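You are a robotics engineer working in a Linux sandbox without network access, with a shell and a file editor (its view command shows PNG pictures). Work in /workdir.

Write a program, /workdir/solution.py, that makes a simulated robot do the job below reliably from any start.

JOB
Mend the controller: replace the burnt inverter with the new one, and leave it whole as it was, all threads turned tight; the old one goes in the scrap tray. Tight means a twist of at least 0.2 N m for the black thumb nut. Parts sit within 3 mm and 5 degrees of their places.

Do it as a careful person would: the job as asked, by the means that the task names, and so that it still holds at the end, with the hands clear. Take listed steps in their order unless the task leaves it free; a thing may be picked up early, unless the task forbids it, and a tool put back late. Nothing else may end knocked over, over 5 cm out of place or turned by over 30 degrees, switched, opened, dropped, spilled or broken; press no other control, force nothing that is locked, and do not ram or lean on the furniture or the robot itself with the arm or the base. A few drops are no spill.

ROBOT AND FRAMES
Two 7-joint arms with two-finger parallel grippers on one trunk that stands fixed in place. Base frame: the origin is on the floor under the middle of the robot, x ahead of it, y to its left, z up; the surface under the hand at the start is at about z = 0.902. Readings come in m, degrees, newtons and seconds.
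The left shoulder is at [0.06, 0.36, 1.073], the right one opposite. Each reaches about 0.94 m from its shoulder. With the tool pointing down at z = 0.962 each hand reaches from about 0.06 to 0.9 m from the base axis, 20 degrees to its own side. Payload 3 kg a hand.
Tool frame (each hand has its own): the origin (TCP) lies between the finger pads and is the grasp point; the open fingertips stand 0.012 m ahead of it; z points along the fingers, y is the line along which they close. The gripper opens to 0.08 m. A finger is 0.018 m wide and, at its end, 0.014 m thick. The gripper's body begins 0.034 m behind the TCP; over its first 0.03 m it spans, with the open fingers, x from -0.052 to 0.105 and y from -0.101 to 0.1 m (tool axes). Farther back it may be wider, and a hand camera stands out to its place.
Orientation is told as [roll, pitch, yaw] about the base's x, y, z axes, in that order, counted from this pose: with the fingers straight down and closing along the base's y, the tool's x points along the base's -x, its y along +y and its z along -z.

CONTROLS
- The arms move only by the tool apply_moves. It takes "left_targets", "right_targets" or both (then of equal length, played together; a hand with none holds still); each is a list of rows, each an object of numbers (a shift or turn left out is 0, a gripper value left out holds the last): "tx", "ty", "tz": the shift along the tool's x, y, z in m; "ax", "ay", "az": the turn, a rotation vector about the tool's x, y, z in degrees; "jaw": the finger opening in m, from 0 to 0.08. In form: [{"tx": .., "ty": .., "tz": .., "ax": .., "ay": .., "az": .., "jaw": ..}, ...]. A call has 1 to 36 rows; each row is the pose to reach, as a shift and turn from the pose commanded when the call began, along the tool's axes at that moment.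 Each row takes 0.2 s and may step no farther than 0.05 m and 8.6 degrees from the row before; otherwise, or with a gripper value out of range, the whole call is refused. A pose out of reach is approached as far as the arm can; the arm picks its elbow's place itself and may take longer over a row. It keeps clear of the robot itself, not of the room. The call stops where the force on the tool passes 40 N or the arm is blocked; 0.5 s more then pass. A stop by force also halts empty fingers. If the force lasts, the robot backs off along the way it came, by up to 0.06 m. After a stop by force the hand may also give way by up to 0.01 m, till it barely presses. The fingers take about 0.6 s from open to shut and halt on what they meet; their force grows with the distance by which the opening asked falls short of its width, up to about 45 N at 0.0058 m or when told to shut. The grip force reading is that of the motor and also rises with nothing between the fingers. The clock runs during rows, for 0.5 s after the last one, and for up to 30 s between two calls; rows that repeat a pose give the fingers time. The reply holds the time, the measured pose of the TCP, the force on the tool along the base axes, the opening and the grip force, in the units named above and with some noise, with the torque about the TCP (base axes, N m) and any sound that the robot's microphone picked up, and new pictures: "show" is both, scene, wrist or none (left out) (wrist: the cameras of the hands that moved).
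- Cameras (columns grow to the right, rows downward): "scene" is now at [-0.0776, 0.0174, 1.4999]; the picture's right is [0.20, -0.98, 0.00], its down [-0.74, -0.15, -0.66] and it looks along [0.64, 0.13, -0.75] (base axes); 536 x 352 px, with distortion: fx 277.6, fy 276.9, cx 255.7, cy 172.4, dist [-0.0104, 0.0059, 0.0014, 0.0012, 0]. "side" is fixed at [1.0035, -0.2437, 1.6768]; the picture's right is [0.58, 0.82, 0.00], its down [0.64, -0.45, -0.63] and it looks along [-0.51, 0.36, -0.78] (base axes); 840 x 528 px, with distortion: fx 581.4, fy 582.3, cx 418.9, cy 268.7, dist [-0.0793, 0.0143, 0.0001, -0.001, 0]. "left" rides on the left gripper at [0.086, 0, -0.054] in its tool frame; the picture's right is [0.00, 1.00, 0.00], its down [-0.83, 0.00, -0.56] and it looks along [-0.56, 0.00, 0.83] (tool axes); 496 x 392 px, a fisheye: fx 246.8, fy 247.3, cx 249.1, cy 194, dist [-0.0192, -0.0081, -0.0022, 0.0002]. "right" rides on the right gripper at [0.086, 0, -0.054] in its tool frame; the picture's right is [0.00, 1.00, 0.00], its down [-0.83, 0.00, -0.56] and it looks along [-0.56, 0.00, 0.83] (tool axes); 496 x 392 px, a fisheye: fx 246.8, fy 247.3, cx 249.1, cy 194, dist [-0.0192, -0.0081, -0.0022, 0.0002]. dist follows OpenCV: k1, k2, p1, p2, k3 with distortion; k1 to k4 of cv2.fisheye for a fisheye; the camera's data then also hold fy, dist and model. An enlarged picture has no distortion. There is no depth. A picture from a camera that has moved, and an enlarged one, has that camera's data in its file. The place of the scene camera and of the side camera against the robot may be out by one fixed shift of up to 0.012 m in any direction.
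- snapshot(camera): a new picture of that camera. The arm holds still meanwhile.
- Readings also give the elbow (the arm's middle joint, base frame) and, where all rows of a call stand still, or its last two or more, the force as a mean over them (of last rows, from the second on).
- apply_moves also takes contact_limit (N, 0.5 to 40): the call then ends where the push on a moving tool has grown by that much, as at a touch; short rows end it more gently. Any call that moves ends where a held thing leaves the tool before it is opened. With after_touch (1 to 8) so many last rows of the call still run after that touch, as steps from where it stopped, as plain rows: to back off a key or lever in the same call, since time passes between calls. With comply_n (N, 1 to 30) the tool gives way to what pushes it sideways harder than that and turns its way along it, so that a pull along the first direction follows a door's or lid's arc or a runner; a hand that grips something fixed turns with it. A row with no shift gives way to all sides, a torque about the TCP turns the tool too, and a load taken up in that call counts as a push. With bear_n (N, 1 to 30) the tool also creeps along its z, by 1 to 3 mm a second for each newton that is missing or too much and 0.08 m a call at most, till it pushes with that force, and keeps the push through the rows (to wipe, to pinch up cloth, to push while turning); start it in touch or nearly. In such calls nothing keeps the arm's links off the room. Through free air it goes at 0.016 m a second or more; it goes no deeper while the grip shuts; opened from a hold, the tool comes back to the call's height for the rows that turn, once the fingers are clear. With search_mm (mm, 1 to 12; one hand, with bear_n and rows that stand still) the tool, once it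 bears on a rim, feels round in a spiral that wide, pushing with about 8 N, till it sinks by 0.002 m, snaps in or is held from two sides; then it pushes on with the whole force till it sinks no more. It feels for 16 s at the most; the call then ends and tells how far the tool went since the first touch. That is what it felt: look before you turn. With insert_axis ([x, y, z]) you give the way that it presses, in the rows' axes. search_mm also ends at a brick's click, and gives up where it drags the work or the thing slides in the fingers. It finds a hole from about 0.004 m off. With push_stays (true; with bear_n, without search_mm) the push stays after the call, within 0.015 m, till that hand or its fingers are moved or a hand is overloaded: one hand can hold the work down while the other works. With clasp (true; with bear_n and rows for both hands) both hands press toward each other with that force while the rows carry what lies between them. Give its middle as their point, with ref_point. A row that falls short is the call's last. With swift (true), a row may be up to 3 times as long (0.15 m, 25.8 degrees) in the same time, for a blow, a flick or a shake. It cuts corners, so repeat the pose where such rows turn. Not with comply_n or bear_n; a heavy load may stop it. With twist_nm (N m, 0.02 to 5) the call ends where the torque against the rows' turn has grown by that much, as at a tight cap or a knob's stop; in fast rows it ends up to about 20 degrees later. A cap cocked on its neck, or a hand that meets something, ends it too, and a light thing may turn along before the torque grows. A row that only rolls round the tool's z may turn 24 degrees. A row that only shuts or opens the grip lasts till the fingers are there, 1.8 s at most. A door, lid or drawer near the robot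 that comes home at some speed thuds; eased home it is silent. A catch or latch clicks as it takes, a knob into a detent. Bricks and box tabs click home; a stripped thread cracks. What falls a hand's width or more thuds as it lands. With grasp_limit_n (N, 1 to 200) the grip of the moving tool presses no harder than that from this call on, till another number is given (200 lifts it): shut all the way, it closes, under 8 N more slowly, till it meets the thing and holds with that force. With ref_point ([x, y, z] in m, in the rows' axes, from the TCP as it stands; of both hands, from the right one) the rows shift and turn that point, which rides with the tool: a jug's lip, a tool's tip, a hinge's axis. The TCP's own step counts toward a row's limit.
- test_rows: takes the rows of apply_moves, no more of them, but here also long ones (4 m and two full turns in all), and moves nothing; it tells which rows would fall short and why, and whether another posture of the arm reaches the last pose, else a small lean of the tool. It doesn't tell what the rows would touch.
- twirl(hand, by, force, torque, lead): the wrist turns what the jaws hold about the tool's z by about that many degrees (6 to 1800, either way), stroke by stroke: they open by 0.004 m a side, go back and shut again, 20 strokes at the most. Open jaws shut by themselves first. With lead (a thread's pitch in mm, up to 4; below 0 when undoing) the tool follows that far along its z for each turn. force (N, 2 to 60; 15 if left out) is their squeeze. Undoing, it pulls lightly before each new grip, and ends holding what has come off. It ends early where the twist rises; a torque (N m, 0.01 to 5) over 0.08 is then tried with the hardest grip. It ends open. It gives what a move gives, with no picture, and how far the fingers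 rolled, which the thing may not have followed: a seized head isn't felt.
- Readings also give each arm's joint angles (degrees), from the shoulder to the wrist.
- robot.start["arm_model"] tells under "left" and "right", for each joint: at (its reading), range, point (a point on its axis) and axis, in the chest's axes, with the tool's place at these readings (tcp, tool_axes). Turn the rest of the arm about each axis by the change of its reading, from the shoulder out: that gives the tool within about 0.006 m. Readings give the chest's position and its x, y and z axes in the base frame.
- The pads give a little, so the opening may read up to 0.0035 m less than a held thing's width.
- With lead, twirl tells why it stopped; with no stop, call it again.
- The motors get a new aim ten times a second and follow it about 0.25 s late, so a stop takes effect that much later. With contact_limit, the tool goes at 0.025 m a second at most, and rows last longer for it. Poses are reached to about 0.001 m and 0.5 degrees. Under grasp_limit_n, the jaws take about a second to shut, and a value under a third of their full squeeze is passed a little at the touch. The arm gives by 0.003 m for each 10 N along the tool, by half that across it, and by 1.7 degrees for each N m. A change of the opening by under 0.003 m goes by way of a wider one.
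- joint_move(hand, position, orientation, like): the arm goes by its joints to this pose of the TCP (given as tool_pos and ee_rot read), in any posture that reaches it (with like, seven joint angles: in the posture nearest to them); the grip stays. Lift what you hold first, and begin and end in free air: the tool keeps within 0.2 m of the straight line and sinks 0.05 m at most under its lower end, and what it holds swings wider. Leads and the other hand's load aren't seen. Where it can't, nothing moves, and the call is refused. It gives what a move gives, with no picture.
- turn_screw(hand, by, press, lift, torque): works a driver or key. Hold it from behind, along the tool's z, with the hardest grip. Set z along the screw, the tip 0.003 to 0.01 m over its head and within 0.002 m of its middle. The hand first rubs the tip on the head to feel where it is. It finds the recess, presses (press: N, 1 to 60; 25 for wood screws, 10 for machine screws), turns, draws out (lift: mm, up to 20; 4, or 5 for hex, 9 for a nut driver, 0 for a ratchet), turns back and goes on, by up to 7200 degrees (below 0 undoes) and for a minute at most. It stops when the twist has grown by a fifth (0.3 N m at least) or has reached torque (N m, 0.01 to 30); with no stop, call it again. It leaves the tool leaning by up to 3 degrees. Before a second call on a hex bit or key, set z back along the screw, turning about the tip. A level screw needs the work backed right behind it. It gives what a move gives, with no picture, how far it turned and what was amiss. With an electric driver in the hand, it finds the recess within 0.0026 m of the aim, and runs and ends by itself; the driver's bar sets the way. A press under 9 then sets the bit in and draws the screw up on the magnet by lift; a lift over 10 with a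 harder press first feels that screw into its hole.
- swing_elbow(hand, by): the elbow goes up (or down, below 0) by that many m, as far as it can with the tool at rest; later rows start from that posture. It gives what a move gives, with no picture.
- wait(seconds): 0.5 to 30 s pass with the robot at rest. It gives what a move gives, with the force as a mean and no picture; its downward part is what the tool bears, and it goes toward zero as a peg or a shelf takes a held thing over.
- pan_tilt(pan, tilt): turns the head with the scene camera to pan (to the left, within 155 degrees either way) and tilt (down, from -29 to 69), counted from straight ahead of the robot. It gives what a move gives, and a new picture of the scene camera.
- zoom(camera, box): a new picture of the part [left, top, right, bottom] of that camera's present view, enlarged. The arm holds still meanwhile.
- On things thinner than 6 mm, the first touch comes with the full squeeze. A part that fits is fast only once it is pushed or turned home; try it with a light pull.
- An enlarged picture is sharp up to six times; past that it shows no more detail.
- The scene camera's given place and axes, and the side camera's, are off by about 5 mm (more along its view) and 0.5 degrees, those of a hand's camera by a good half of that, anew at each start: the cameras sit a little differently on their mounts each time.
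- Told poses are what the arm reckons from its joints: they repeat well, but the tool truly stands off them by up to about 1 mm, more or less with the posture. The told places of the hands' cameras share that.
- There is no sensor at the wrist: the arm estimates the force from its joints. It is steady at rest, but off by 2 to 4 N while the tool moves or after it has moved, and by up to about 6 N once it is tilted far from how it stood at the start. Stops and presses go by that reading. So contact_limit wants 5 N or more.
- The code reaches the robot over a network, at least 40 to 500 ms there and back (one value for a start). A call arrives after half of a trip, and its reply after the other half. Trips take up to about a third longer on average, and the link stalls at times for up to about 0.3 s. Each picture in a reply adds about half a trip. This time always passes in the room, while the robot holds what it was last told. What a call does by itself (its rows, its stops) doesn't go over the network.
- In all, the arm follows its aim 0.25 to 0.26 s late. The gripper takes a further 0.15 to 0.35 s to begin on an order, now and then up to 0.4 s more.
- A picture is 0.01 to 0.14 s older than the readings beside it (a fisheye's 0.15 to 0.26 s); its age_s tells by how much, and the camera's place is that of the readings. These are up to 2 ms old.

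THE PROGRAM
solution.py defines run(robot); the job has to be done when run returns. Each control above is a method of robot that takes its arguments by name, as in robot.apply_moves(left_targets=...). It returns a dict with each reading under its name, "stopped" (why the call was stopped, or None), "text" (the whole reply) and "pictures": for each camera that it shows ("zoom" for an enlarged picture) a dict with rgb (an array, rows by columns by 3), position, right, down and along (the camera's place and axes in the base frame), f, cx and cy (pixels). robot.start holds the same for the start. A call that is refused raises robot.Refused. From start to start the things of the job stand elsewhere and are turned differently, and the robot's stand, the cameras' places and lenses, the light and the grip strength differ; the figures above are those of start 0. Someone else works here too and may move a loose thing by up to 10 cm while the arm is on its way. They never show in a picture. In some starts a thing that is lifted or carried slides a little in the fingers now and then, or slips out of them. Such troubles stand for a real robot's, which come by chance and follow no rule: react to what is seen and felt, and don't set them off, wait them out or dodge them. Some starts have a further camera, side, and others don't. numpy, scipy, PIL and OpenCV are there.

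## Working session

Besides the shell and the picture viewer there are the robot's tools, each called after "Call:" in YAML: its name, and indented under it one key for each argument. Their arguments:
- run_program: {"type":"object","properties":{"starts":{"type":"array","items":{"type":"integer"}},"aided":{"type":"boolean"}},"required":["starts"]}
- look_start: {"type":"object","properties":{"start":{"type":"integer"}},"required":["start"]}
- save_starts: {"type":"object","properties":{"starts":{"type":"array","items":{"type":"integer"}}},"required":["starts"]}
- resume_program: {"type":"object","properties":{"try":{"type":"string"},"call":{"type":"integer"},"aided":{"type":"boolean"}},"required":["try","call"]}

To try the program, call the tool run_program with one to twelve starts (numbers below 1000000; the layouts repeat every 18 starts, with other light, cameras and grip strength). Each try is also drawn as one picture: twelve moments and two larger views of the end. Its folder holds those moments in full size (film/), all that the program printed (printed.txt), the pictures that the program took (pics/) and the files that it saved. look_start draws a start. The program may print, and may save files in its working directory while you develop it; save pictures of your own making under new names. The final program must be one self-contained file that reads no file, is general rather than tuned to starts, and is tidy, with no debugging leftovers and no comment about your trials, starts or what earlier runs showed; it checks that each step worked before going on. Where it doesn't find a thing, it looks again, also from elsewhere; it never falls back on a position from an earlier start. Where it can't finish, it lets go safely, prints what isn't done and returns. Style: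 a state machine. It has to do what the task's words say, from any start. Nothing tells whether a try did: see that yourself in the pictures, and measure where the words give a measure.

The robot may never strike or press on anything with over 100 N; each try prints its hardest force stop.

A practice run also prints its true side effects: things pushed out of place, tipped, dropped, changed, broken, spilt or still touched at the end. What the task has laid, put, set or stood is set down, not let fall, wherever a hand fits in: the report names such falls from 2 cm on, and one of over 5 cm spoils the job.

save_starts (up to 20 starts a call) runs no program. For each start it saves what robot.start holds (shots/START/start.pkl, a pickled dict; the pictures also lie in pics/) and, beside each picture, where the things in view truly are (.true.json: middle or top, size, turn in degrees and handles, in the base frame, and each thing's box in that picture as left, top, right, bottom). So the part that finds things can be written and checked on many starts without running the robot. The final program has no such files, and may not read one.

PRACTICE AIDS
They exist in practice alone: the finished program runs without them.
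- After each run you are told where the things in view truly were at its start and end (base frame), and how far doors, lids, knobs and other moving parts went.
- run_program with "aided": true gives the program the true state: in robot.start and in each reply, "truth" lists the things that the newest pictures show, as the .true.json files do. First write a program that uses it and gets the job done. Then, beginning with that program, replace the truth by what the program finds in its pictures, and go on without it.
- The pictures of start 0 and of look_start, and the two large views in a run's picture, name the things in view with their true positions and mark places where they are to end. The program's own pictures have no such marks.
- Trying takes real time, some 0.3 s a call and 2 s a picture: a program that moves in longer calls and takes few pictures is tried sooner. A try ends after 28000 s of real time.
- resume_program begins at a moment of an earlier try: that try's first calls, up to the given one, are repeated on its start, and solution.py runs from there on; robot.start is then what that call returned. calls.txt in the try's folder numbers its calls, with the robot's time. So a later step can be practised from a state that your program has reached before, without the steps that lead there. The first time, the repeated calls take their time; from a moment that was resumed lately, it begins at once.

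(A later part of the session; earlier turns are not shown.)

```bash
        """Lowers the load from just above its goal till it is nearly there, feeling round if it catches."""
        arm.travel(goal @ inverse(arm.load_pose))
        arm.measure_load()
        arm.travel(goal @ inverse(arm.load_pose))
        arm.lower(shifted(goal, UP * above) @ inverse(arm.load_pose))
        for offset in ((0, 0), *disc(2.4, sides=4), *disc(4.4, sides=8)):
            arm.measure_load()
            tool = goal @ pose(np.append(offset, 0) * MM) @ inverse(arm.load_pose)
            arm.settle(shifted(tool, UP * above), 0.3 * MM)
            arm.move(shifted(tool, -UP * (2 * MM + push * Arm.GIVE[2])), step=1.5 * MM, touch=push)
            if arm.pose[2, 3] - tool[2, 3] < within:
                return
            arm.move(shifted(tool, UP * above))
        raise Trouble(f"the {arm.load.name} does not go into its place")

    # the inverters

    def tell_modules(self):
        """Sees which inverter is the burnt one, and which way the sound one's label reads."""
        arm = self.handiest(self.base.at)
        self.other(arm).park()
        tools = [self.base.pose @ tool_pose(UP * 0.14, yaw, lean) for yaw in (90, -90) for lean in (0, 15, 30)]
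        views = self.locate(arm, self.base, min(tools, key=arm.strain))
        seats = [pose(np.array([end * SOCKET_X, 0, 47]) * MM) for end in (1, -1)]
        scorch = [likeness(BURNT, self.base.pose @ seat, 1, views) for seat in seats]
        if abs(scorch[0] - scorch[1]) < 0.2:
            raise Trouble("it is not clear which inverter is burnt")
        self.burnt.seat, self.sound.seat = seats if scorch[0] > scorch[1] else seats[::-1]
        self.spare.seat = self.burnt.seat
        self.burnt.seated = self.sound.seated = True
        self.lettering = label_patch(views[0], self.sound.pose)

    def plan_pull(self):
        """One hand on the burnt inverter, the other on the far stud, to keep the controller down."""
        stud = np.array([np.sign(self.sound.seat[0, 3]) * STUD_X, 0, STUD_TOP - 11]) * MM
        holds = [tool_pose(stud, yaw, lean) for yaw in range(0, 360, 15) for lean in (-45, -35, -25, 25, 35, 45)]
        holds = [hold for hold in holds if hold[0, 2] * stud[0] < 0]
        planner = Planner(self.bench, self.burnt, itertools.product(self.arms, BURNT.grips))
        options = [(pull.cost + self.other(pull.arm).strain(self.base.pose @ hold), pull, hold)
                   for pull in planner.holds(self.burnt.pose) for hold in holds]
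        for cost, pull, hold in sorted(options, key=lambda option: option[0]):
            pulling, holding = self.burnt.pose @ pull.grip.frame, self.base.pose @ hold
            wrists = place(pulling, -UP * Arm.WRIST_BACK) - place(holding, -UP * Arm.WRIST_BACK)
            beside = [(hand_shape(55), shifted(pulling, UP * rise)) for rise in (0, 0.03, 0.06)]
            if (cost < np.inf and pull.arm.side * wrists[1] > 0.1 and length(wrists) > 0.2
                    and self.bench.leaves_room(holding, 0.028, beside=beside)):
                return pull.arm, pull.grip, hold
        raise Trouble("the two hands find no room at the controller")

    def tray_places(self):
        floor = [place(self.tray.pose, np.array([x, 0, -13]) * MM) for x in (0, 20, -20)]
        return [BURNT.resting(BURNT.rests[0], spot, yaw) for spot in floor for yaw in range(0, 360, 30)]

    def plan_scrap(self, arm, must=False):
        holds = [Plan(0, arm, Grip(inverse(arm.load_pose), arm.width, 0), arm.pose @ arm.load_pose)]
        plan = Planner(self.bench, self.burnt, []).carry(holds, self.tray_places())
        if must and not plan:
            raise Trouble("the scrap tray is out of reach")
        return plan

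    def in_tray(self, thing):
        return (abs(place(inverse(self.tray.pose), thing.at)) < np.array([58, 48, 18]) * MM).all()

    def plug_in(self, arm):
        socket = self.spare.home
        views = self.close_views(arm, socket @ inverse(arm.load_pose), socket[:3, 3] - UP * 12 * MM, 0.06, [self.base])
        if not self.refit(self.base, [self.base.pose], views, 3):
            raise Trouble("the controller is not where it was")
        self.slip_on(arm, self.spare.home, above=14 * MM, within=3 * MM, push=24)

    # the thumb nuts

    def on_stud(self, nut):
        return apart(nut.pose, nut.home) < 4 * MM and -3 * MM < nut.at[2] - nut.home[2, 3] < 14 * MM

    def nut_tool(self, arm, nut, way):
        """The upright grasp on two corners of a nut from which a stroke in this way begins."""
        yaw = arm.middle_yaw(nut.at) - way * self.STROKE / 2
        return tool_pose(nut.at + UP * 8 * MM, yaw + wrap(heading(nut.pose[:, 0]) - yaw, 30))

    def reach_nut(self, nut, way):
        arm = self.handiest(nut.at)
        self.other(arm).park()
        nut.unseat()
        self.locate(arm, nut, self.nut_tool(arm, nut, way))
        self.reach_round(arm, self.nut_tool(arm, nut, way), self.NUT_OPENING + 5 * MM)
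        return arm

    def stroke(self, arm, back, turn, rise, grip):
        """Opens, rolls back, grips, and turns; angles count anticlockwise from above."""
        def rolls(start, end):
            return np.linspace(start, end, int(np.ceil(abs(end - start) / 24)) + 1)[1:]

        rows = [row(STILL, jaw=self.NUT_OPENING)] * bool(back)
        rows += [row((0, 0, 0, 0, 0, -yaw)) for yaw in rolls(0, back)]
        rows += [row((0, 0, 0, 0, 0, -back), jaw=0.0)]
        rows += [row((0, 0, -rise * (yaw - back) / turn, 0, 0, -yaw)) for yaw in rolls(back, back + turn)]
        arm.play(rows, grasp_limit_n=grip)

    def unscrew(self, nut):
        """Ends with the nut in the hand, above its stud."""
        arm = self.reach_nut(nut, 1)
        lead = self.PITCH * self.STROKE / 360
        self.stroke(arm, 0, self.STROKE, lead, self.LIGHT_GRIP + 5)
        for strokes in (self.UNDO_STROKES - 1, 1, 1):
            for _ in range(strokes):
                self.stroke(arm, -self.STROKE, self.STROKE, lead, self.LIGHT_GRIP + 5)
            arm.jaws(0)
            start = arm.pose
            if not arm.move(shifted(start, UP * 7 * MM), step=MM, touch=5):
                arm.seize(nut, NUT.grips[0])
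                arm.rise()
                return arm
            arm.move(start, step=2 * MM, touch=8)
            lead = 0
        raise Trouble("the nut does not come off its stud")

    def start_nut(self, nut):
        """Slips a nut over its stud's tip, down to the thread."""
        seats = [nut.home @ flip @ level(UP * 0, yaw) for yaw in range(0, 360, 30)
                 for flip in (np.eye(4), pose(turn=(180, 0, 0)))]
        arm, goal = self.take(nut, seats)
        tip = shifted(nut.home, UP * 11 * MM)
        views = self.close_views(arm, shifted(goal, UP * 0.045) @ inverse(arm.load_pose), tip[:3, 3], 35 * MM,
                                 [self.base, self.cover])
        if not self.refit(self.cover, [self.cover.pose], views, 2):
            raise Trouble("the controller is not where it was")
        tip, match = fit_edges(STUD, shifted(nut.home, UP * 11 * MM), views, (0.6, 0.6, 0.4, 0, 0, 0))
        goal[:3, 3] = tip[:3, 3] - UP * 4 * MM
        self.slip_on(arm, goal, above=15 * MM, within=5 * MM, push=5)
        arm.let_go()

    def screw_down(self, nut):
        arm = self.reach_nut(nut, -1)
        gap, lead = max(0.0, nut.at[2] - nut.home[2, 3]), self.PITCH * (self.STROKE - 15) / 360
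        narrowest = np.inf
        for count in range(int(gap / lead) + 5):
            back = self.STROKE - 30 * (count % 2) if count else 0
            self.stroke(arm, back, 15 - self.STROKE, -min(gap, lead), self.LIGHT_GRIP)
            gap, narrowest = max(0.0, gap - lead), min(narrowest, arm.width)
            if gap < 1.5 * MM and arm.width > narrowest + 0.5 * MM:
                break
        tight = self.tighten(arm)
        arm.let_go()
        nut.pose = nut.home
        self.locate(arm, nut, arm.pose)
        if not tight or nut.at[2] - nut.home[2, 3] > 2 * MM:
            raise Trouble("the nut is not tight on the cover")
        self.base.pose = shifted(self.base.pose, (nut.pose - nut.home)[:3, 3] * (1, 1, 0))
        nut.seated = True

    def tighten(self, arm):
        """Turns in small steps with a firm grip, pressing the controller to the bench, till the twist is felt."""
        arm.play([row(STILL, jaw=self.NUT_OPENING)] + [row((0, 0, 0, 0, 0, -yaw)) for yaw in range(20, 151, 20)])
        unloaded, untwisted = arm.wrench(1.5)
        arm.jaws(0)
        pressed = arm.press(15, unloaded)
        twists = [0.0]
        while len(twists) < 20 and twists[-1] < self.TIGHT:
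            arm.play([row((0, 0, 0, 0, 0, 3)), row((0, 0, 0, 0, 0, 6))])
            twists.append(arm.wrench(1.5)[1][2] - untwisted[2])
        arm.ease_off(pressed)
        return max(twists) >= 0.8 * self.TIGHT


def run(robot):
    Job(robot).run()
E
cat > devtail.py <<'E'


# ======== dev only
import builtins, pickle, time, traceback
_f = open('log.txt', 'w'); _J = {}; _FITS = []
np.set_printoptions(precision=2, suppress=True, linewidth=200)
def log(*a): builtins.print('%6.1f' % _J['link'].readings['time_s'] if 'link' in _J else '', *a, file=_f, flush=True)
def print(*a): log('##', *a); builtins.print(*a)
def _ps(F):
    if F is None: return 'None'
    t, y = tilt_and_yaw(F); return '(%.1f %.1f %.1f y%.1f t%.1f)' % (*F[:3, 3] * 1000, y, length(t))
def _ts(F): return _ps(F @ FINGERS_DOWN)
_KN = {id(v): k for k, v in list(globals().items()) if isinstance(v, Kind)}
_TN = dict(NUT='black thumb nut', COVER='blue controller cover', MODULE='inverter', BURNT='burnt inverter', TRAY='scrap tray', HOLDER='spares holder', BASE='motor controller base')
def _truth(kind, F):
    ts = [t for t in _J['link'].readings.get('truth') or [] if t['name'] == _TN.get(_KN[id(kind)])]
    if not ts or F is None: return ''
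    c = F[:3, 3] + (UP * .048 if kind is BASE else 0); t = min(ts, key=lambda t: length(c - t['centre']))
    return 'err %s yaw %s tilt %s' % ((c - t['centre']) * 1000, t['yaw'], t['tilt'])
def _wrap(cls, name, after):
    f = getattr(cls, name) if cls else globals()[name]
    def g(*a, **k):
        r = f(*a, **k); after(r, *a, **k); return r
    if cls: setattr(cls, name, g)
    else: globals()[name] = g
_wrap(Link, '__init__', lambda r, s, robot: _J.update(link=s))
def _call(r, s, c, **k):
    for l in r['text'].splitlines():
        if l.startswith('heard') or 'short' in l: log('   >>', l[:160])
    if r.get('stopped'): log('   stop:', r['stopped'][:90])
_wrap(Link, 'call', _call)
def _vi(r, s, picture, *a, **k): s.pic = {k: v for k, v in picture.items() if k != 'rgb'}
_wrap(View, '__init__', _vi)
def _bf(r, kind, guesses, views, spread):
    vs = []
    for v in views:
        if not hasattr(v, 'jpg'): v.jpg = cv2.imencode('.jpg', np.uint8(v.rgb), [cv2.IMWRITE_JPEG_QUALITY, 97, cv2.IMWRITE_JPEG_SAMPLING_FACTOR, cv2.IMWRITE_JPEG_SAMPLING_FACTOR_444])[1]
        vs.append((v.pic, v.jpg, v.frame, [(_KN.get(id(s)) or round(2 * abs(s.prisms[7].corners[:, 1]).min() * 1000), f) for s, f in v.blockers], v.mat))
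    log('   fit#%d' % len(_FITS), _KN[id(kind)], 'n%d v%d' % (len(guesses), len(views)), _ps(r[0]), 'like %.2f' % r[1], _truth(kind, r[0]) if r[0][2, 3] > .5 else '')
    _FITS.append(dict(kind=_KN[id(kind)], guesses=guesses, views=vs, spread=spread, result=r, truth=_J['link'].readings.get('truth')))
_wrap(None, 'best_fit', _bf)
def _st(a): return '%s %s q%s w%.1f F%s' % (a.name[0], _ts(a.pose), a.read('joint angles').round().astype(int), a.width * 1000, a.read('wrist_force'))
for _n in ('travel', 'lower', 'seize', 'let_go', 'press'): _wrap(Arm, _n, lambda r, a, *x, _n=_n, **k: log(' ', _n, _st(a)))
_wrap(Arm, 'settle', lambda r, a, g, *x: log('  settle', (a.pose - g)[:3, 3] * 1000, '%.1f' % angle_between(a.pose, g)))
_wrap(Arm, 'move', lambda r, a, *g, **k: k.get('touch') and k['touch'] != 7 and log('  touch', r, _st(a), 'dz %.1f' % ((a.pose - g[-1])[2, 3] * 1000)))
_wrap(Arm, 'calibrate', lambda r, a: log('  calib', a.name, '%.2f' % a.mount_match, (a.mount - a.lens.frame)[:3, 3] * 1000))
_wrap(Arm, 'measure_load', lambda r, a: log('  load', a.load_pose[:3, 3] * 1000, _ps(a.pose @ a.load_pose), _truth(a.load.kind, a.pose @ a.load_pose)))
_wrap(Arm, 'wrench', lambda r, a, *x: log('  wrench', r[0], r[1], 'w%.1f' % (a.width * 1000), 'yaw', a.read('ee_rot')[2], _truth(NUT, a.pose)))
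_wrap(Job, 'stroke', lambda r, j, a, *x: log('  stroke', _st(a)))
_wrap(None, 'reads_same_way', lambda r, *a: log('  label same', r))
def run(robot):
    t = time.process_time(); job = Job(robot)
    for k, f in list(job.states.items()):
        def g(k=k, f=f): log('STATE', k, 'cpu %.0f' % (time.process_time() - t)); f()
        job.states[k] = g
    try:
        if 'prepare' in globals(): prepare(job)
        job.run()
    except Exception: print(traceback.format_exc()[-900:])
    log('END cpu %.0f' % (time.process_time() - t))
    pickle.dump(_FITS, open('fits.pkl', 'wb'))
E
cat > build.sh <<'E'
#!/bin/bash
# build.sh [final] [extra files]
cd /workdir
if [ "$1" = final ]; then cat src/*.py > solution.py; else cat src/*.py devtail.py "$@" > solution.py; fi
python -c "import ast;ast.parse(open('solution.py').read())" && wc -l solution.py
E
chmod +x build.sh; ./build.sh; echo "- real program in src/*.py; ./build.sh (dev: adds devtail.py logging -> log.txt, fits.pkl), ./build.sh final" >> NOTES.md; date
```

```text
1512 solution.py
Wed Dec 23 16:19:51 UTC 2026
```

Call:
run_program:
  starts: [3]
  aided: true

```text
start 3: the program ran to its end; ended at 227 s after 198 calls; force stops 1, the hardest at 43 N; side effects: none; picture: runs/018_start3/film.png
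truly, at the start (base frame, m): motor controller base middle [0.645, 0.021, 0.95], turned -88.0 degrees; inverter middle [0.748, 0.122, 0.923], turned 38.0 degrees; blue controller cover middle [0.645, 0.021, 0.953], turned -88.0 degrees; black thumb nut middle [0.643, 0.08, 0.987], turned -88.0 degrees; black thumb nut middle [0.648, -0.039, 0.987], turned -88.0 degrees; scrap top [0.71, -0.215, 0.906], turned -90.0 degrees; scrap tray middle [0.71, -0.215, 0.919], turned -90.0 degrees; parts scale middle [0.698, -0.45, 0.911], turned -90.0 degrees; parts scale tare button middle [0.612, -0.505, 0.921], slid to -0.0 (shut 0.0, open 0.002); spares holder middle [0.7, 0.19, 0.909], turned -90.0 degrees; left rework bench drawer middle [0.696, -0.071, 0.778], slid to 0.0 (shut 0.0, open 0.415); safety goggles middle [0.898, 0.15, 0.939], turned -70.0 degrees; pliers middle [0.942, -0.105, 0.91], turned -60.0 degrees
truly, at the end (base frame, m): motor controller base middle [0.592, 0.181, 0.95], turned -89.0 degrees; inverter middle [0.748, 0.122, 0.923], turned 38.0 degrees; blue controller cover middle [0.592, 0.181, 0.953], turned -89.0 degrees; black thumb nut middle [0.591, 0.241, 0.987], turned -89.0 degrees; black thumb nut middle [0.593, 0.121, 0.987], turned -89.0 degrees; scrap top [0.71, -0.215, 0.906], turned -90.0 degrees; parts scale tare button middle [0.612, -0.505, 0.921], slid to -0.0 (shut 0.0, open 0.002); parts scale middle [0.698, -0.45, 0.911], turned -90.0 degrees; scrap tray middle [0.71, -0.215, 0.919], turned -90.0 degrees; spares holder middle [0.7, 0.19, 0.909], turned -90.0 degrees
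truly, parts that move: parts scale tare button slides from 0 (shut) to 2 (open) mm: -0 at the start, -0 to -0 on the way, -0 at the end; left rework bench drawer slides from 0 (shut) to 415 (open) mm: 0 at the start, 0 to 0 on the way, 0 at the end
take the nuts off: the thumb nut is not where it was
take the nuts off: the left arm falls short of its goal
take the nuts off: the fingers did not close on the thumb nut
take the nuts off: the thumb nut is not where it was
take the nuts off: the thumb nut is not where it was
Not done: take the nuts off; take the cover off; pull the burnt inverter; put the burnt inverter in the scrap tray; plug the new inverter in; put the cover on; do the nuts up tight; put the controller back
```

```bash
cd /workdir && ls && ls runs/018_start3 && cat runs/018_start3/log.txt | head -150
```

```text
build.sh
cal0.py
cal1.py
cal2.py
cal3.py
cal4.py
cal5.py
col.py
dat.py
dev.py
devtail.py
lib0.py
mont.py
pics
probe.py
runs
shots
solution.py
src
start0
summ.py
t_find.py
v
vis.py
calls.txt
film
film.png
fits.pkl
log.txt
pics
printed.txt
solution.py
   0.0 STATE find the things cpu 0
   5.0   travel l (760.0 210.1 1201.8 y-125.1 t15.1) q[  10   30   10   60  -19   87 -106] w80.1 F[-0.9  1.1 -0.2]
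   5.0   calib left 0.77 [-1.56  1.86 -0.29]
  10.4   travel r (759.4 -209.8 1201.4 y124.7 t14.9) q[   8   30   13   60  -21   87 -105] w80.1 F[0.4 0.  1.9]
  10.4   calib right 0.82 [ 3.19  0.16 -1.81]
  13.5   travel l (559.8 259.9 1222.0 y-80.0 t10.0) q[  7  -7   8 104  -8  87 -65] w80.1 F[ 1.8 -0.4  0.7]
  13.5   calib left 0.77 [-1.56  1.86 -0.29]
  16.2   travel r (559.6 -259.1 1221.3 y79.7 t10.0) q[  4  -7  11 104  -8  87 -65] w80.1 F[ 0.5 -0.7  0.6]
  16.2   calib right 0.82 [ 3.19  0.16 -1.81]
  16.2    fit#0 COVER n9 v2 (649.2 9.8 936.0 y92.4 t0.0) like 0.30 err [  4.2  -11.15 -17.01] yaw -88.0 tilt 0
  16.2    fit#1 MODULE n54 v2 (747.4 121.9 921.4 y39.2 t0.0) like 0.50 err [-0.6  -0.13 -1.63] yaw 38.0 tilt 0
  16.2    fit#2 MODULE n1 v2 (747.7 122.6 920.7 y38.6 t2.8) like 0.54 err [-0.35  0.59 -2.31] yaw 38.0 tilt 0
  16.2    fit#3 TRAY n9 v2 (708.6 -219.0 918.2 y90.1 t0.0) like 0.57 err [-1.43 -4.02 -0.79] yaw -90.0 tilt 0
  16.2    fit#4 HOLDER n9 v2 (699.8 188.6 909.1 y89.9 t0.0) like 0.56 err [-0.22 -1.36  0.11] yaw -90.0 tilt 0
  16.2 STATE bring the controller within reach cpu 10
  16.2 STATE take the nuts off cpu 10
  33.5   travel l (577.5 69.8 1043.9 y-177.2 t0.3) q[  15    9   15  111   -3   60 -146] w80.1 F[ 0.3  1.4 -0.3]
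  35.2   travel l (646.7 69.0 1021.9 y-177.7 t0.3) q[  14   22   14   97   -6   62 -148] w80.1 F[-0.8  0.4  0.6]
  35.2    fit#5 NUT n1 v2 (647.6 67.5 969.4 y96.3 t0.0) like 0.03 err [  4.57 -12.52 -17.62] yaw -88.0 tilt 0
  35.2    fit#6 NUT n1 v2 (648.5 62.2 970.8 y102.1 t7.8) like 0.02 err [  5.5  -17.8  -16.18] yaw -88.0 tilt 0
  35.2 ## take the nuts off: the thumb nut is not where it was
  37.8   let_go l (646.4 68.8 1042.2 y-177.7 t0.2) q[  14   20   14   96   -5   65 -148] w80.1 F[-0.8  0.7 -1.1]
  46.6   travel l (759.9 209.6 1202.9 y-124.9 t15.3) q[   9   29   11   60  -20   86 -106] w80.1 F[ 0.1  1.1 -2.2]
  46.6   calib left 0.77 [-1.56  1.86 -0.29]
  50.3   travel r (760.7 -210.8 1202.4 y124.7 t15.1) q[   9   29   10   60  -20   86 -106] w80.1 F[-0.1  0.3  0.4]
  50.3   calib right 0.82 [ 3.19  0.16 -1.81]
  53.0   travel l (560.0 260.3 1222.4 y-80.1 t10.3) q[  6  -6   8 103  -8  88 -65] w80.1 F[0.3 0.5 0. ]
  53.0   calib left 0.77 [-1.56  1.86 -0.29]
  55.7   travel r (560.1 -260.3 1222.3 y80.1 t10.4) q[  6  -6   8 103  -8  88 -65] w80.1 F[0.7 0.3 1.7]
  55.7   calib right 0.82 [ 3.19  0.16 -1.81]
  55.7    fit#7 COVER n1 v2 (648.7 10.9 941.6 y92.1 t0.0) like 0.35 err [  3.65 -10.14 -11.45] yaw -88.0 tilt 0
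  55.7    fit#8 MODULE n1 v2 (747.5 122.4 920.7 y39.2 t0.0) like 0.52 err [-0.51  0.4  -2.32] yaw 38.0 tilt 0
  55.7    fit#9 MODULE n1 v2 (747.6 122.8 920.6 y39.1 t1.9) like 0.56 err [-0.35  0.84 -2.36] yaw 38.0 tilt 0
  55.7    fit#10 NUT n1 v2 (648.9 64.0 970.6 y92.9 t0.0) like 0.23 err [  5.88 -15.97 -16.41] yaw -88.0 tilt 0
  55.7    fit#11 NUT n1 v2 (649.5 62.5 968.4 y92.3 t5.1) like 0.28 err [  6.46 -17.49 -18.57] yaw -88.0 tilt 0
  55.7    fit#12 TRAY n1 v2 (709.1 -219.3 918.1 y90.2 t0.0) like 0.59 err [-0.93 -4.26 -0.92] yaw -90.0 tilt 0
  55.7    fit#13 HOLDER n1 v2 (700.5 188.5 908.8 y90.4 t0.0) like 0.54 err [ 0.51 -1.49 -0.18] yaw -90.0 tilt 0
  55.7    fit#14 NUT n18 v2 (983.9 -163.1 913.9 y45.1 t90.0) like 0.05 err [ 335.91 -124.09  -73.13] yaw -88.0 tilt 0
  55.7    fit#15 NUT n1 v2 (983.8 -162.8 913.7 y47.8 t90.1) like 0.05 err [ 335.81 -123.8   -73.3 ] yaw -88.0 tilt 0
  55.7    fit#16 NUT n18 v2 (714.1 179.5 926.9 y42.6 t0.0) like 0.11 err [ 71.14  99.51 -60.14] yaw -88.0 tilt 0
  55.7    fit#17 NUT n1 v2 (714.4 179.6 927.0 y45.1 t10.3) like 0.11 err [ 71.43  99.6  -60.02] yaw -88.0 tilt 0
  55.7    fit#18 NUT n18 v2 (953.3 -124.2 913.4 y123.7 t90.0) like 0.16 err [305.28 -85.21 -73.64] yaw -88.0 tilt 0
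  55.7    fit#19 NUT n1 v2 (952.3 -123.5 910.6 y122.7 t96.3) like 0.16 err [304.3  -84.54 -76.38] yaw -88.0 tilt 0
  55.7    fit#20 NUT n18 v2 (646.6 -41.1 988.0 y91.9 t0.0) like 0.36 err [-1.45 -2.08  0.96] yaw -88.0 tilt 0
  55.7    fit#21 NUT n1 v2 (646.5 -40.9 987.8 y92.2 t0.7) like 0.37 err [-1.5  -1.93  0.84] yaw -88.0 tilt 0
  55.7 STATE take the nuts off cpu 16
  69.3   travel l (647.2 -111.7 1044.9 y-87.9 t0.3) q[ 28  43  18  61 -13  78 -44] w80.1 F[ 0.1  0.4 -0.2]
  71.0   travel l (646.7 -40.8 1023.2 y-88.3 t0.4) q[ 20  33  18  81 -10  68 -49] w80.1 F[-1.2  1.3  1. ]
  71.0    fit#22 NUT n1 v2 (647.7 -39.9 986.9 y91.5 t0.0) like 0.58 err [-0.33 -0.93 -0.11] yaw -88.0 tilt 0
  71.0    fit#23 NUT n1 v2 (647.7 -40.0 986.8 y92.3 t0.2) like 0.58 err [-0.33 -0.97 -0.19] yaw -88.0 tilt 0
  73.8   travel l (648.2 -39.9 1022.3 y-88.3 t0.2) q[ 20  33  18  80 -11  69 -48] w42.1 F[-1.6  0.3  0.6]
  76.0   lower l (647.8 -40.4 995.1 y-88.9 t0.4) q[ 20  34  18  83 -11  65 -48] w42.1 F[-0.8  0.2 -0.1]
  77.2   settle [ 0.03 -0.27 -0.09] 0.3
  78.8   seize l (647.7 -40.3 994.8 y-88.4 t0.2) q[ 20  34  18  82 -11  65 -48] w25.0 F[-0.3 -0.6  0.2]
  83.0 ## take the nuts off: the left arm falls short of its goal
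  84.0    stop: stopped in row 3 (left hand): the force on the tool passed its limit at 43 N (the readings
  85.1    stop: stopped in row 3 (left hand): the force on the tool changed by as much as was asked; the c
  85.1   touch True l (591.4 163.5 1041.6 y-91.1 t2.2) q[  4   4  16 119   0  56 -71] w25.0 F[ 0.7 -1.3 -4.4] dz 139.6
  87.9   let_go l (590.4 164.0 1060.9 y-91.1 t2.2) q[  4   3  16 117   1  58 -71] w36.9 F[-0.2  1.2 -0.3]
  95.9   travel l (759.5 208.9 1201.5 y-125.5 t15.1) q[   7   30   14   60  -21   87 -106] w80.1 F[-1.  0.  0.]
  95.9   calib left 0.77 [-1.56  1.86 -0.29]
  99.6   travel r (760.4 -210.2 1202.1 y124.9 t15.1) q[  11   29    8   60  -18   86 -107] w80.1 F[-0.3  0.4  0.1]
  99.6   calib right 0.82 [ 3.19  0.16 -1.81]
 102.3   travel l (560.2 259.0 1221.6 y-79.9 t9.9) q[  3  -7  11 104  -8  87 -65] w80.1 F[ 1.3  0.5 -0.4]
 102.3   calib left 0.77 [-1.56  1.86 -0.29]
 105.0   travel r (560.1 -260.7 1221.8 y80.0 t10.0) q[  8  -7   6 104  -8  87 -65] w80.1 F[0.4 0.8 0.8]
 105.0   calib right 0.82 [ 3.19  0.16 -1.81]
 105.0    fit#24 COVER n1 v2 (650.2 11.6 942.3 y91.6 t0.0) like 0.01 err [  58.17 -169.41  -10.73] yaw -89.0 tilt 0
 105.0    fit#25 MODULE n1 v2 (747.8 121.7 922.1 y39.3 t0.0) like 0.53 err [-0.19 -0.3  -0.94] yaw 38.0 tilt 0
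 105.0    fit#26 MODULE n1 v2 (748.0 122.0 921.9 y38.8 t2.2) like 0.60 err [-0.    0.   -1.05] yaw 38.0 tilt 0
 105.0    fit#27 NUT n1 v2 (585.0 155.6 1034.7 y84.2 t2.2) like 0.17 err [-8.01 34.6  47.73] yaw -89.0 tilt 0
 105.0    fit#28 NUT n1 v2 (585.2 155.7 1036.7 y89.5 t19.5) like 0.24 err [-7.8  34.71 49.73] yaw -89.0 tilt 0
 105.0    fit#29 TRAY n1 v2 (709.8 -219.1 917.5 y89.9 t0.0) like 0.52 err [-0.19 -4.08 -1.46] yaw -90.0 tilt 0
 105.0    fit#30 HOLDER n1 v2 (699.6 188.9 909.5 y90.2 t0.0) like 0.66 err [-0.41 -1.07  0.51] yaw -90.0 tilt 0
 105.0    fit#31 COVER n9 v2 (579.3 174.0 930.2 y90.9 t0.0) like 0.22 err [-12.69  -7.05 -22.83] yaw -89.0 tilt 0
 105.0    fit#32 COVER n9 v2 (959.0 142.9 928.9 y116.5 t0.0) like 0.04 err [366.99 -38.07 -24.13] yaw -89.0 tilt 0
 105.0    fit#33 NUT n18 v2 (986.7 -163.7 907.5 y161.2 t0.0) like 0.19 err [ 393.68 -284.68  -79.48] yaw -89.0 tilt 0
 105.0    fit#34 NUT n1 v2 (988.8 -162.9 901.0 y157.0 t38.9) like 0.15 err [ 395.81 -283.85  -85.96] yaw -89.0 tilt 0
 105.0    fit#35 NUT n18 v2 (951.9 -125.3 914.9 y122.9 t90.0) like 0.18 err [ 358.9  -246.34  -72.14] yaw -89.0 tilt 0
 105.0    fit#36 NUT n1 v2 (951.1 -124.5 915.8 y127.2 t96.4) like 0.18 err [ 358.1  -245.48  -71.2 ] yaw -89.0 tilt 0
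 105.0    fit#37 NUT n18 v2 (666.0 180.4 932.4 y0.9 t90.0) like 0.18 err [ 73.03  59.37 -54.64] yaw -89.0 tilt 0
 105.0    fit#38 NUT n1 v2 (666.0 180.9 936.9 y2.1 t73.1) like 0.38 err [ 73.02  59.9  -50.11] yaw -89.0 tilt 0
 114.9   travel l (700.7 170.5 1122.0 y-89.7 t5.1) q[  7  22  14  81 -10  79 -68] w80.1 F[ 0.2  0.7 -0.3]
 114.9   calib left 0.77 [-1.56  1.86 -0.29]
 117.4   travel r (699.8 -169.3 1122.0 y90.2 t5.0) q[ 11  22   8  81  -8  79 -70] w80.1 F[-0.7  0.9  0.4]
 117.4   calib right 0.82 [ 3.19  0.16 -1.81]
 117.4    fit#39 COVER n1 v2 (645.3 13.0 942.7 y91.7 t0.0) like 0.01 err [  53.31 -167.97  -10.27] yaw -89.0 tilt 0
 117.4    fit#40 COVER n9 v2 (584.2 167.1 933.0 y90.8 t0.0) like 0.25 err [ -7.8  -13.9  -20.03] yaw -89.0 tilt 0
 117.4 STATE take the nuts off cpu 24
 127.1   travel l (737.9 180.5 1047.4 y0.6 t13.3) q[14 41  1 59  0 93 15] w80.1 F[-1.  1.  0.]
 128.8   travel l (667.7 181.3 1027.0 y0.6 t13.3) q[15 25  2 88  1 80 17] w80.1 F[-0.3 -0.3 -0.1]
 128.8    fit#41 NUT n1 v2 (663.0 182.3 933.3 y2.2 t73.1) like 0.15 err [ 71.95 -58.72 -53.74] yaw -89.0 tilt 0
 128.8    fit#42 NUT n1 v2 (663.7 181.0 930.3 y1.5 t70.9) like 0.37 err [ 70.66  60.01 -56.65] yaw -89.0 tilt 0
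 131.6   travel l (669.0 180.1 1026.6 y0.5 t11.0) q[14 24  2 90  1 76 16] w42.1 F[-0.7  0.9 -0.9]
 136.2   lower l (664.8 180.6 937.9 y0.5 t11.1) q[14 28  2 97  1 66 16] w42.1 F[-0.7 -0.4  0.8]
 139.8   settle [-0.48 -0.51 -0.4 ] 0.1
 141.6 ## take the nuts off: the fingers did not close on the thumb nut
 145.4   let_go l (668.8 180.4 1026.5 y0.9 t11.1) q[14 24  2 90  1 77 17] w12.0 F[-0.4  0.1 -2.3]
 153.2   travel l (761.1 210.6 1203.2 y-124.9 t15.3) q[  16   29    0   60  -15   85 -108] w80.1 F[-0.1  0.4  0.3]
 153.2   calib left 0.77 [-1.56  1.86 -0.29]
 156.9   travel r (760.7 -210.4 1202.9 y124.8 t15.0) q[  12   30    7   60  -18   86 -107] w80.1 F[0.3 0.1 1.2]
 156.9   calib right 0.82 [ 3.19  0.16 -1.81]
 159.6   travel l (560.1 259.2 1222.7 y-80.1 t10.0) q[ 16  -6  -1 103  -9  88 -64] w80.1 F[-1.1  0.8 -0.2]
 159.6   calib left 0.77 [-1.56  1.86 -0.29]
 162.3   travel r (559.2 -260.8 1222.2 y79.9 t10.2) q[ 10  -7   5 104  -9  87 -65] w80.1 F[1.1 0.  0. ]
 162.3   calib right 0.82 [ 3.19  0.16 -1.81]
 162.3    fit#43 COVER n1 v2 (579.2 170.0 932.7 y91.0 t0.0) like 0.18 err [-12.78 -11.03 -20.31] yaw -89.0 tilt 0
 162.3    fit#44 MODULE n1 v2 (747.7 121.1 921.9 y38.8 t0.0) like 0.52 err [-0.3  -0.91 -1.13] yaw 38.0 tilt 0
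 162.3    fit#45 MODULE n1 v2 (747.9 121.4 921.7 y38.9 t1.9) like 0.60 err [-0.09 -0.56 -1.26] yaw 38.0 tilt 0
 162.3    fit#46 NUT n1 v2 (653.6 172.5 928.7 y0.3 t70.9) like 0.32 err [ 60.55  51.54 -58.31] yaw -89.0 tilt 0
 162.3    fit#47 NUT n1 v2 (651.7 171.2 934.3 y3.7 t74.5) like 0.26 err [ 58.66  50.23 -52.71] yaw -89.0 tilt 0
 162.3    fit#48 TRAY n1 v2 (708.7 -219.7 918.4 y89.9 t0.0) like 0.54 err [-1.34 -4.68 -0.59] yaw -90.0 tilt 0
 162.3    fit#49 HOLDER n1 v2 (699.7 188.2 909.2 y89.4 t0.0) like 0.66 err [-0.35 -1.81  0.21] yaw -90.0 tilt 0
 162.3    fit#50 COVER n9 v2 (579.0 173.4 930.1 y91.0 t0.0) like 0.21 err [-12.97  -7.61 -22.92] yaw -89.0 tilt 0
 162.3    fit#51 COVER n9 v2 (965.7 122.4 929.0 y114.6 t0.0) like 0.04 err [373.74 -58.62 -24.01] yaw -89.0 tilt 0
 169.8   travel l (700.5 171.4 1121.8 y-90.0 t5.1) q[ 17  22   1  82  -5  79 -71] w80.1 F[-0.4  1.3 -0.1]
 169.8   calib left 0.77 [-1.56  1.86 -0.29]
 172.3   travel r (699.8 -169.4 1122.5 y89.9 t4.8) q[ 12  21   7  82  -7  78 -70] w80.1 F[-0.5 -0.3 -0.1]
 172.3   calib right 0.82 [ 3.19  0.16 -1.81]
 172.3    fit#52 COVER n1 v2 (584.2 167.1 933.0 y90.8 t0.0) like 0.25 err [ -7.8  -13.9  -20.03] yaw -89.0 tilt 0
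 172.3 STATE take the nuts off cpu 29
 179.8   travel l (725.3 172.1 1046.5 y-0.3 t10.9) q[21 36 -9 69  6 86 12] w80.1 F[-0.8  0.3  0.3]
 181.5   travel l (654.5 172.9 1025.7 y-0.8 t11.0) q[24 22 -8 94  4 76 14] w80.1 F[-1.2  1.2  0.1]
 181.5    fit#53 NUT n1 v2 (647.1 174.8 926.0 y2.6 t70.9) like 0.08 err [ 54.05  53.82 -60.97] yaw -89.0 tilt 0
 181.5    fit#54 NUT n1 v2 (647.1 174.8 926.0 y2.6 t70.9) like 0.08 err [ 54.05  53.82 -60.97] yaw -89.0 tilt 0
 181.5 ## take the nuts off: the thumb nut is not where it was
 184.1   let_go l (658.1 172.0 1045.4 y-0.8 t11.1) q[24 22 -8 91  4 79 14] w80.1 F[-1.   0.6 -1.1]
 191.8   travel l (760.1 210.6 1201.9 y-125.0 t15.0) q[  42   34  -43   61   10   85 -119] w80.1 F[ 1.1 -0.2 -1.1]
 191.8   calib left 0.77 [-1.56  1.86 -0.29]
 195.5   travel r (759.4 -209.1 1202.6 y125.3 t14.9) q[  12   29    6   61  -17   86 -108] w80.1 F[0.3 1.1 1.6]
 195.5   calib right 0.82 [ 3.19  0.16 -1.81]
 198.2   travel l (559.6 259.4 1222.6 y-80.0 t10.1) q[ 67 -10 -47 103 -16  89 -59] w80.1 F[0.3 1.5 0.1]
 198.2   calib left 0.77 [-1.56  1.86 -0.29]
 200.9   travel r (559.4 -259.6 1221.8 y79.8 t10.1) q[ 11  -7   4 104  -9  87 -64] w80.1 F[-0.3  0.   1.5]
 200.9   calib right 0.82 [ 3.19  0.16 -1.81]
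 200.9    fit#55 COVER n1 v2 (579.4 170.6 932.8 y91.1 t0.0) like 0.18 err [-12.57 -10.4  -20.18] yaw -89.0 tilt 0
 200.9    fit#56 MODULE n1 v2 (747.9 121.8 921.7 y38.9 t0.0) like 0.53 err [-0.13 -0.2  -1.28] yaw 38.0 tilt 0
 200.9    fit#57 MODULE n1 v2 (748.1 122.3 921.3 y38.5 t2.4) like 0.59 err [ 0.07  0.32 -1.71] yaw 38.0 tilt 0
 200.9    fit#58 NUT n1 v2 (653.5 169.3 928.6 y0.1 t70.9) like 0.36 err [ 60.5   48.31 -58.41] yaw -89.0 tilt 0
 200.9    fit#59 NUT n1 v2 (653.3 166.3 929.2 y-0.4 t71.8) like 0.37 err [ 60.32  45.35 -57.79] yaw -89.0 tilt 0
 200.9    fit#60 TRAY n1 v2 (708.6 -219.2 918.0 y89.9 t0.0) like 0.53 err [-1.39 -4.22 -0.95] yaw -90.0 tilt 0
 200.9    fit#61 HOLDER n1 v2 (700.1 188.9 909.2 y89.6 t0.0) like 0.66 err [ 0.08 -1.14  0.2 ] yaw -90.0 tilt 0
 200.9    fit#62 COVER n9 v2 (579.4 174.3 930.3 y91.1 t0.0) like 0.21 err [-12.62  -6.7  -22.71] yaw -89.0 tilt 0
 200.9    fit#63 COVER n9 v2 (958.1 143.2 928.4 y115.6 t0.0) like 0.04 err [366.15 -37.83 -24.63] yaw -89.0 tilt 0
 208.4   travel l (700.3 170.2 1122.0 y-89.8 t4.7) q[ 53  28 -47  81  16  80 -83] w80.1 F[-0.6  0.4 -0.8]
 208.4   calib left 0.77 [-1.56  1.86 -0.29]
 210.9   travel r (699.9 -169.7 1121.5 y89.9 t4.8) q[ 13  22   6  82  -7  79 -70] w80.1 F[-0.3 -0.7  0.2]
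 210.9   calib right 0.82 [ 3.19  0.16 -1.81]
 210.9    fit#64 COVER n1 v2 (584.9 167.8 935.4 y90.8 t0.0) like 0.27 err [ -7.07 -13.16 -17.64] yaw -89.0 tilt 0
 210.9 STATE take the nuts off cpu 34
```

```bash
cd /workdir && wc -l src/*.py && cat build.sh devtail.py
```

```text
   96 src/a_geom.py
   72 src/b1_shape.py
   89 src/b2_parts.py
  181 src/c1_see.py
  143 src/c2_bench.py
  268 src/d_arm.py
  212 src/e_work.py
  390 src/f_job.py
 1451 total
#!/bin/bash
# build.sh [final] [extra files]
cd /workdir
if [ "$1" = final ]; then cat src/*.py > solution.py; else cat src/*.py devtail.py "$@" > solution.py; fi
python -c "import ast;ast.parse(open('solution.py').read())" && wc -l solution.py


# ======== dev only
import builtins, pickle, time, traceback
_f = open('log.txt', 'w'); _J = {}; _FITS = []
np.set_printoptions(precision=2, suppress=True, linewidth=200)
def log(*a): builtins.print('%6.1f' % _J['link'].readings['time_s'] if 'link' in _J else '', *a, file=_f, flush=True)
def print(*a): log('##', *a); builtins.print(*a)
def _ps(F):
    if F is None: return 'None'
    t, y = tilt_and_yaw(F); return '(%.1f %.1f %.1f y%.1f t%.1f)' % (*F[:3, 3] * 1000, y, length(t))
def _ts(F): return _ps(F @ FINGERS_DOWN)
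_KN = {id(v): k for k, v in list(globals().items()) if isinstance(v, Kind)}
_TN = dict(NUT='black thumb nut', COVER='blue controller cover', MODULE='inverter', BURNT='burnt inverter', TRAY='scrap tray', HOLDER='spares holder', BASE='motor controller base')
def _truth(kind, F):
    ts = [t for t in _J['link'].readings.get('truth') or [] if t['name'] == _TN.get(_KN[id(kind)])]
    if not ts or F is None: return ''
    c = F[:3, 3] + (UP * .048 if kind is BASE else 0); t = min(ts, key=lambda t: length(c - t['centre']))
    return 'err %s yaw %s tilt %s' % ((c - t['centre']) * 1000, t['yaw'], t['tilt'])
def _wrap(cls, name, after):
    f = getattr(cls, name) if cls else globals()[name]
    def g(*a, **k):
        r = f(*a, **k); after(r, *a, **k); return r
    if cls: setattr(cls, name, g)
    else: globals()[name] = g
_wrap(Link, '__init__', lambda r, s, robot: _J.update(link=s))
def _call(r, s, c, **k):
    for l in r['text'].splitlines():
        if l.startswith('heard') or 'short' in l: log('   >>', l[:160])
    if r.get('stopped'): log('   stop:', r['stopped'][:90])
_wrap(Link, 'call', _call)
def _vi(r, s, picture, *a, **k): s.pic = {k: v for k, v in picture.items() if k != 'rgb'}
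_wrap(View, '__init__', _vi)
def _bf(r, kind, guesses, views, spread):
    vs = []
    for v in views:
        if not hasattr(v, 'jpg'): v.jpg = cv2.imencode('.jpg', np.uint8(v.rgb), [cv2.IMWRITE_JPEG_QUALITY, 97, cv2.IMWRITE_JPEG_SAMPLING_FACTOR, cv2.IMWRITE_JPEG_SAMPLING_FACTOR_444])[1]
        vs.append((v.pic, v.jpg, v.frame, [(_KN.get(id(s)) or round(2 * abs(s.prisms[7].corners[:, 1]).min() * 1000), f) for s, f in v.blockers], v.mat))
    log('   fit#%d' % len(_FITS), _KN[id(kind)], 'n%d v%d' % (len(guesses), len(views)), _ps(r[0]), 'like %.2f' % r[1], _truth(kind, r[0]) if r[0][2, 3] > .5 else '')
    _FITS.append(dict(kind=_KN[id(kind)], guesses=guesses, views=vs, spread=spread, result=r, truth=_J['link'].readings.get('truth')))
_wrap(None, 'best_fit', _bf)
def _st(a): return '%s %s q%s w%.1f F%s' % (a.name[0], _ts(a.pose), a.read('joint angles').round().astype(int), a.width * 1000, a.read('wrist_force'))
for _n in ('travel', 'lower', 'seize', 'let_go', 'press'): _wrap(Arm, _n, lambda r, a, *x, _n=_n, **k: log(' ', _n, _st(a)))
_wrap(Arm, 'settle', lambda r, a, g, *x: log('  settle', (a.pose - g)[:3, 3] * 1000, '%.1f' % angle_between(a.pose, g)))
_wrap(Arm, 'move', lambda r, a, *g, **k: k.get('touch') and k['touch'] != 7 and log('  touch', r, _st(a), 'dz %.1f' % ((a.pose - g[-1])[2, 3] * 1000)))
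_wrap(Arm, 'calibrate', lambda r, a: log('  calib', a.name, '%.2f' % a.mount_match, (a.mount - a.lens.frame)[:3, 3] * 1000))
_wrap(Arm, 'measure_load', lambda r, a: log('  load', a.load_pose[:3, 3] * 1000, _ps(a.pose @ a.load_pose), _truth(a.load.kind, a.pose @ a.load_pose)))
_wrap(Arm, 'wrench', lambda r, a, *x: log('  wrench', r[0], r[1], 'w%.1f' % (a.width * 1000), 'yaw', a.read('ee_rot')[2], _truth(NUT, a.pose)))
_wrap(Job, 'stroke', lambda r, j, a, *x: log('  stroke', _st(a)))
_wrap(None, 'reads_same_way', lambda r, *a: log('  label same', r))
def run(robot):
    t = time.process_time(); job = Job(robot)
    for k, f in list(job.states.items()):
        def g(k=k, f=f): log('STATE', k, 'cpu %.0f' % (time.process_time() - t)); f()
        job.states[k] = g
    try:
        if 'prepare' in globals(): prepare(job)
        job.run()
    except Exception: print(traceback.format_exc()[-900:])
    log('END cpu %.0f' % (time.process_time() - t))
    pickle.dump(_FITS, open('fits.pkl', 'wb'))
```

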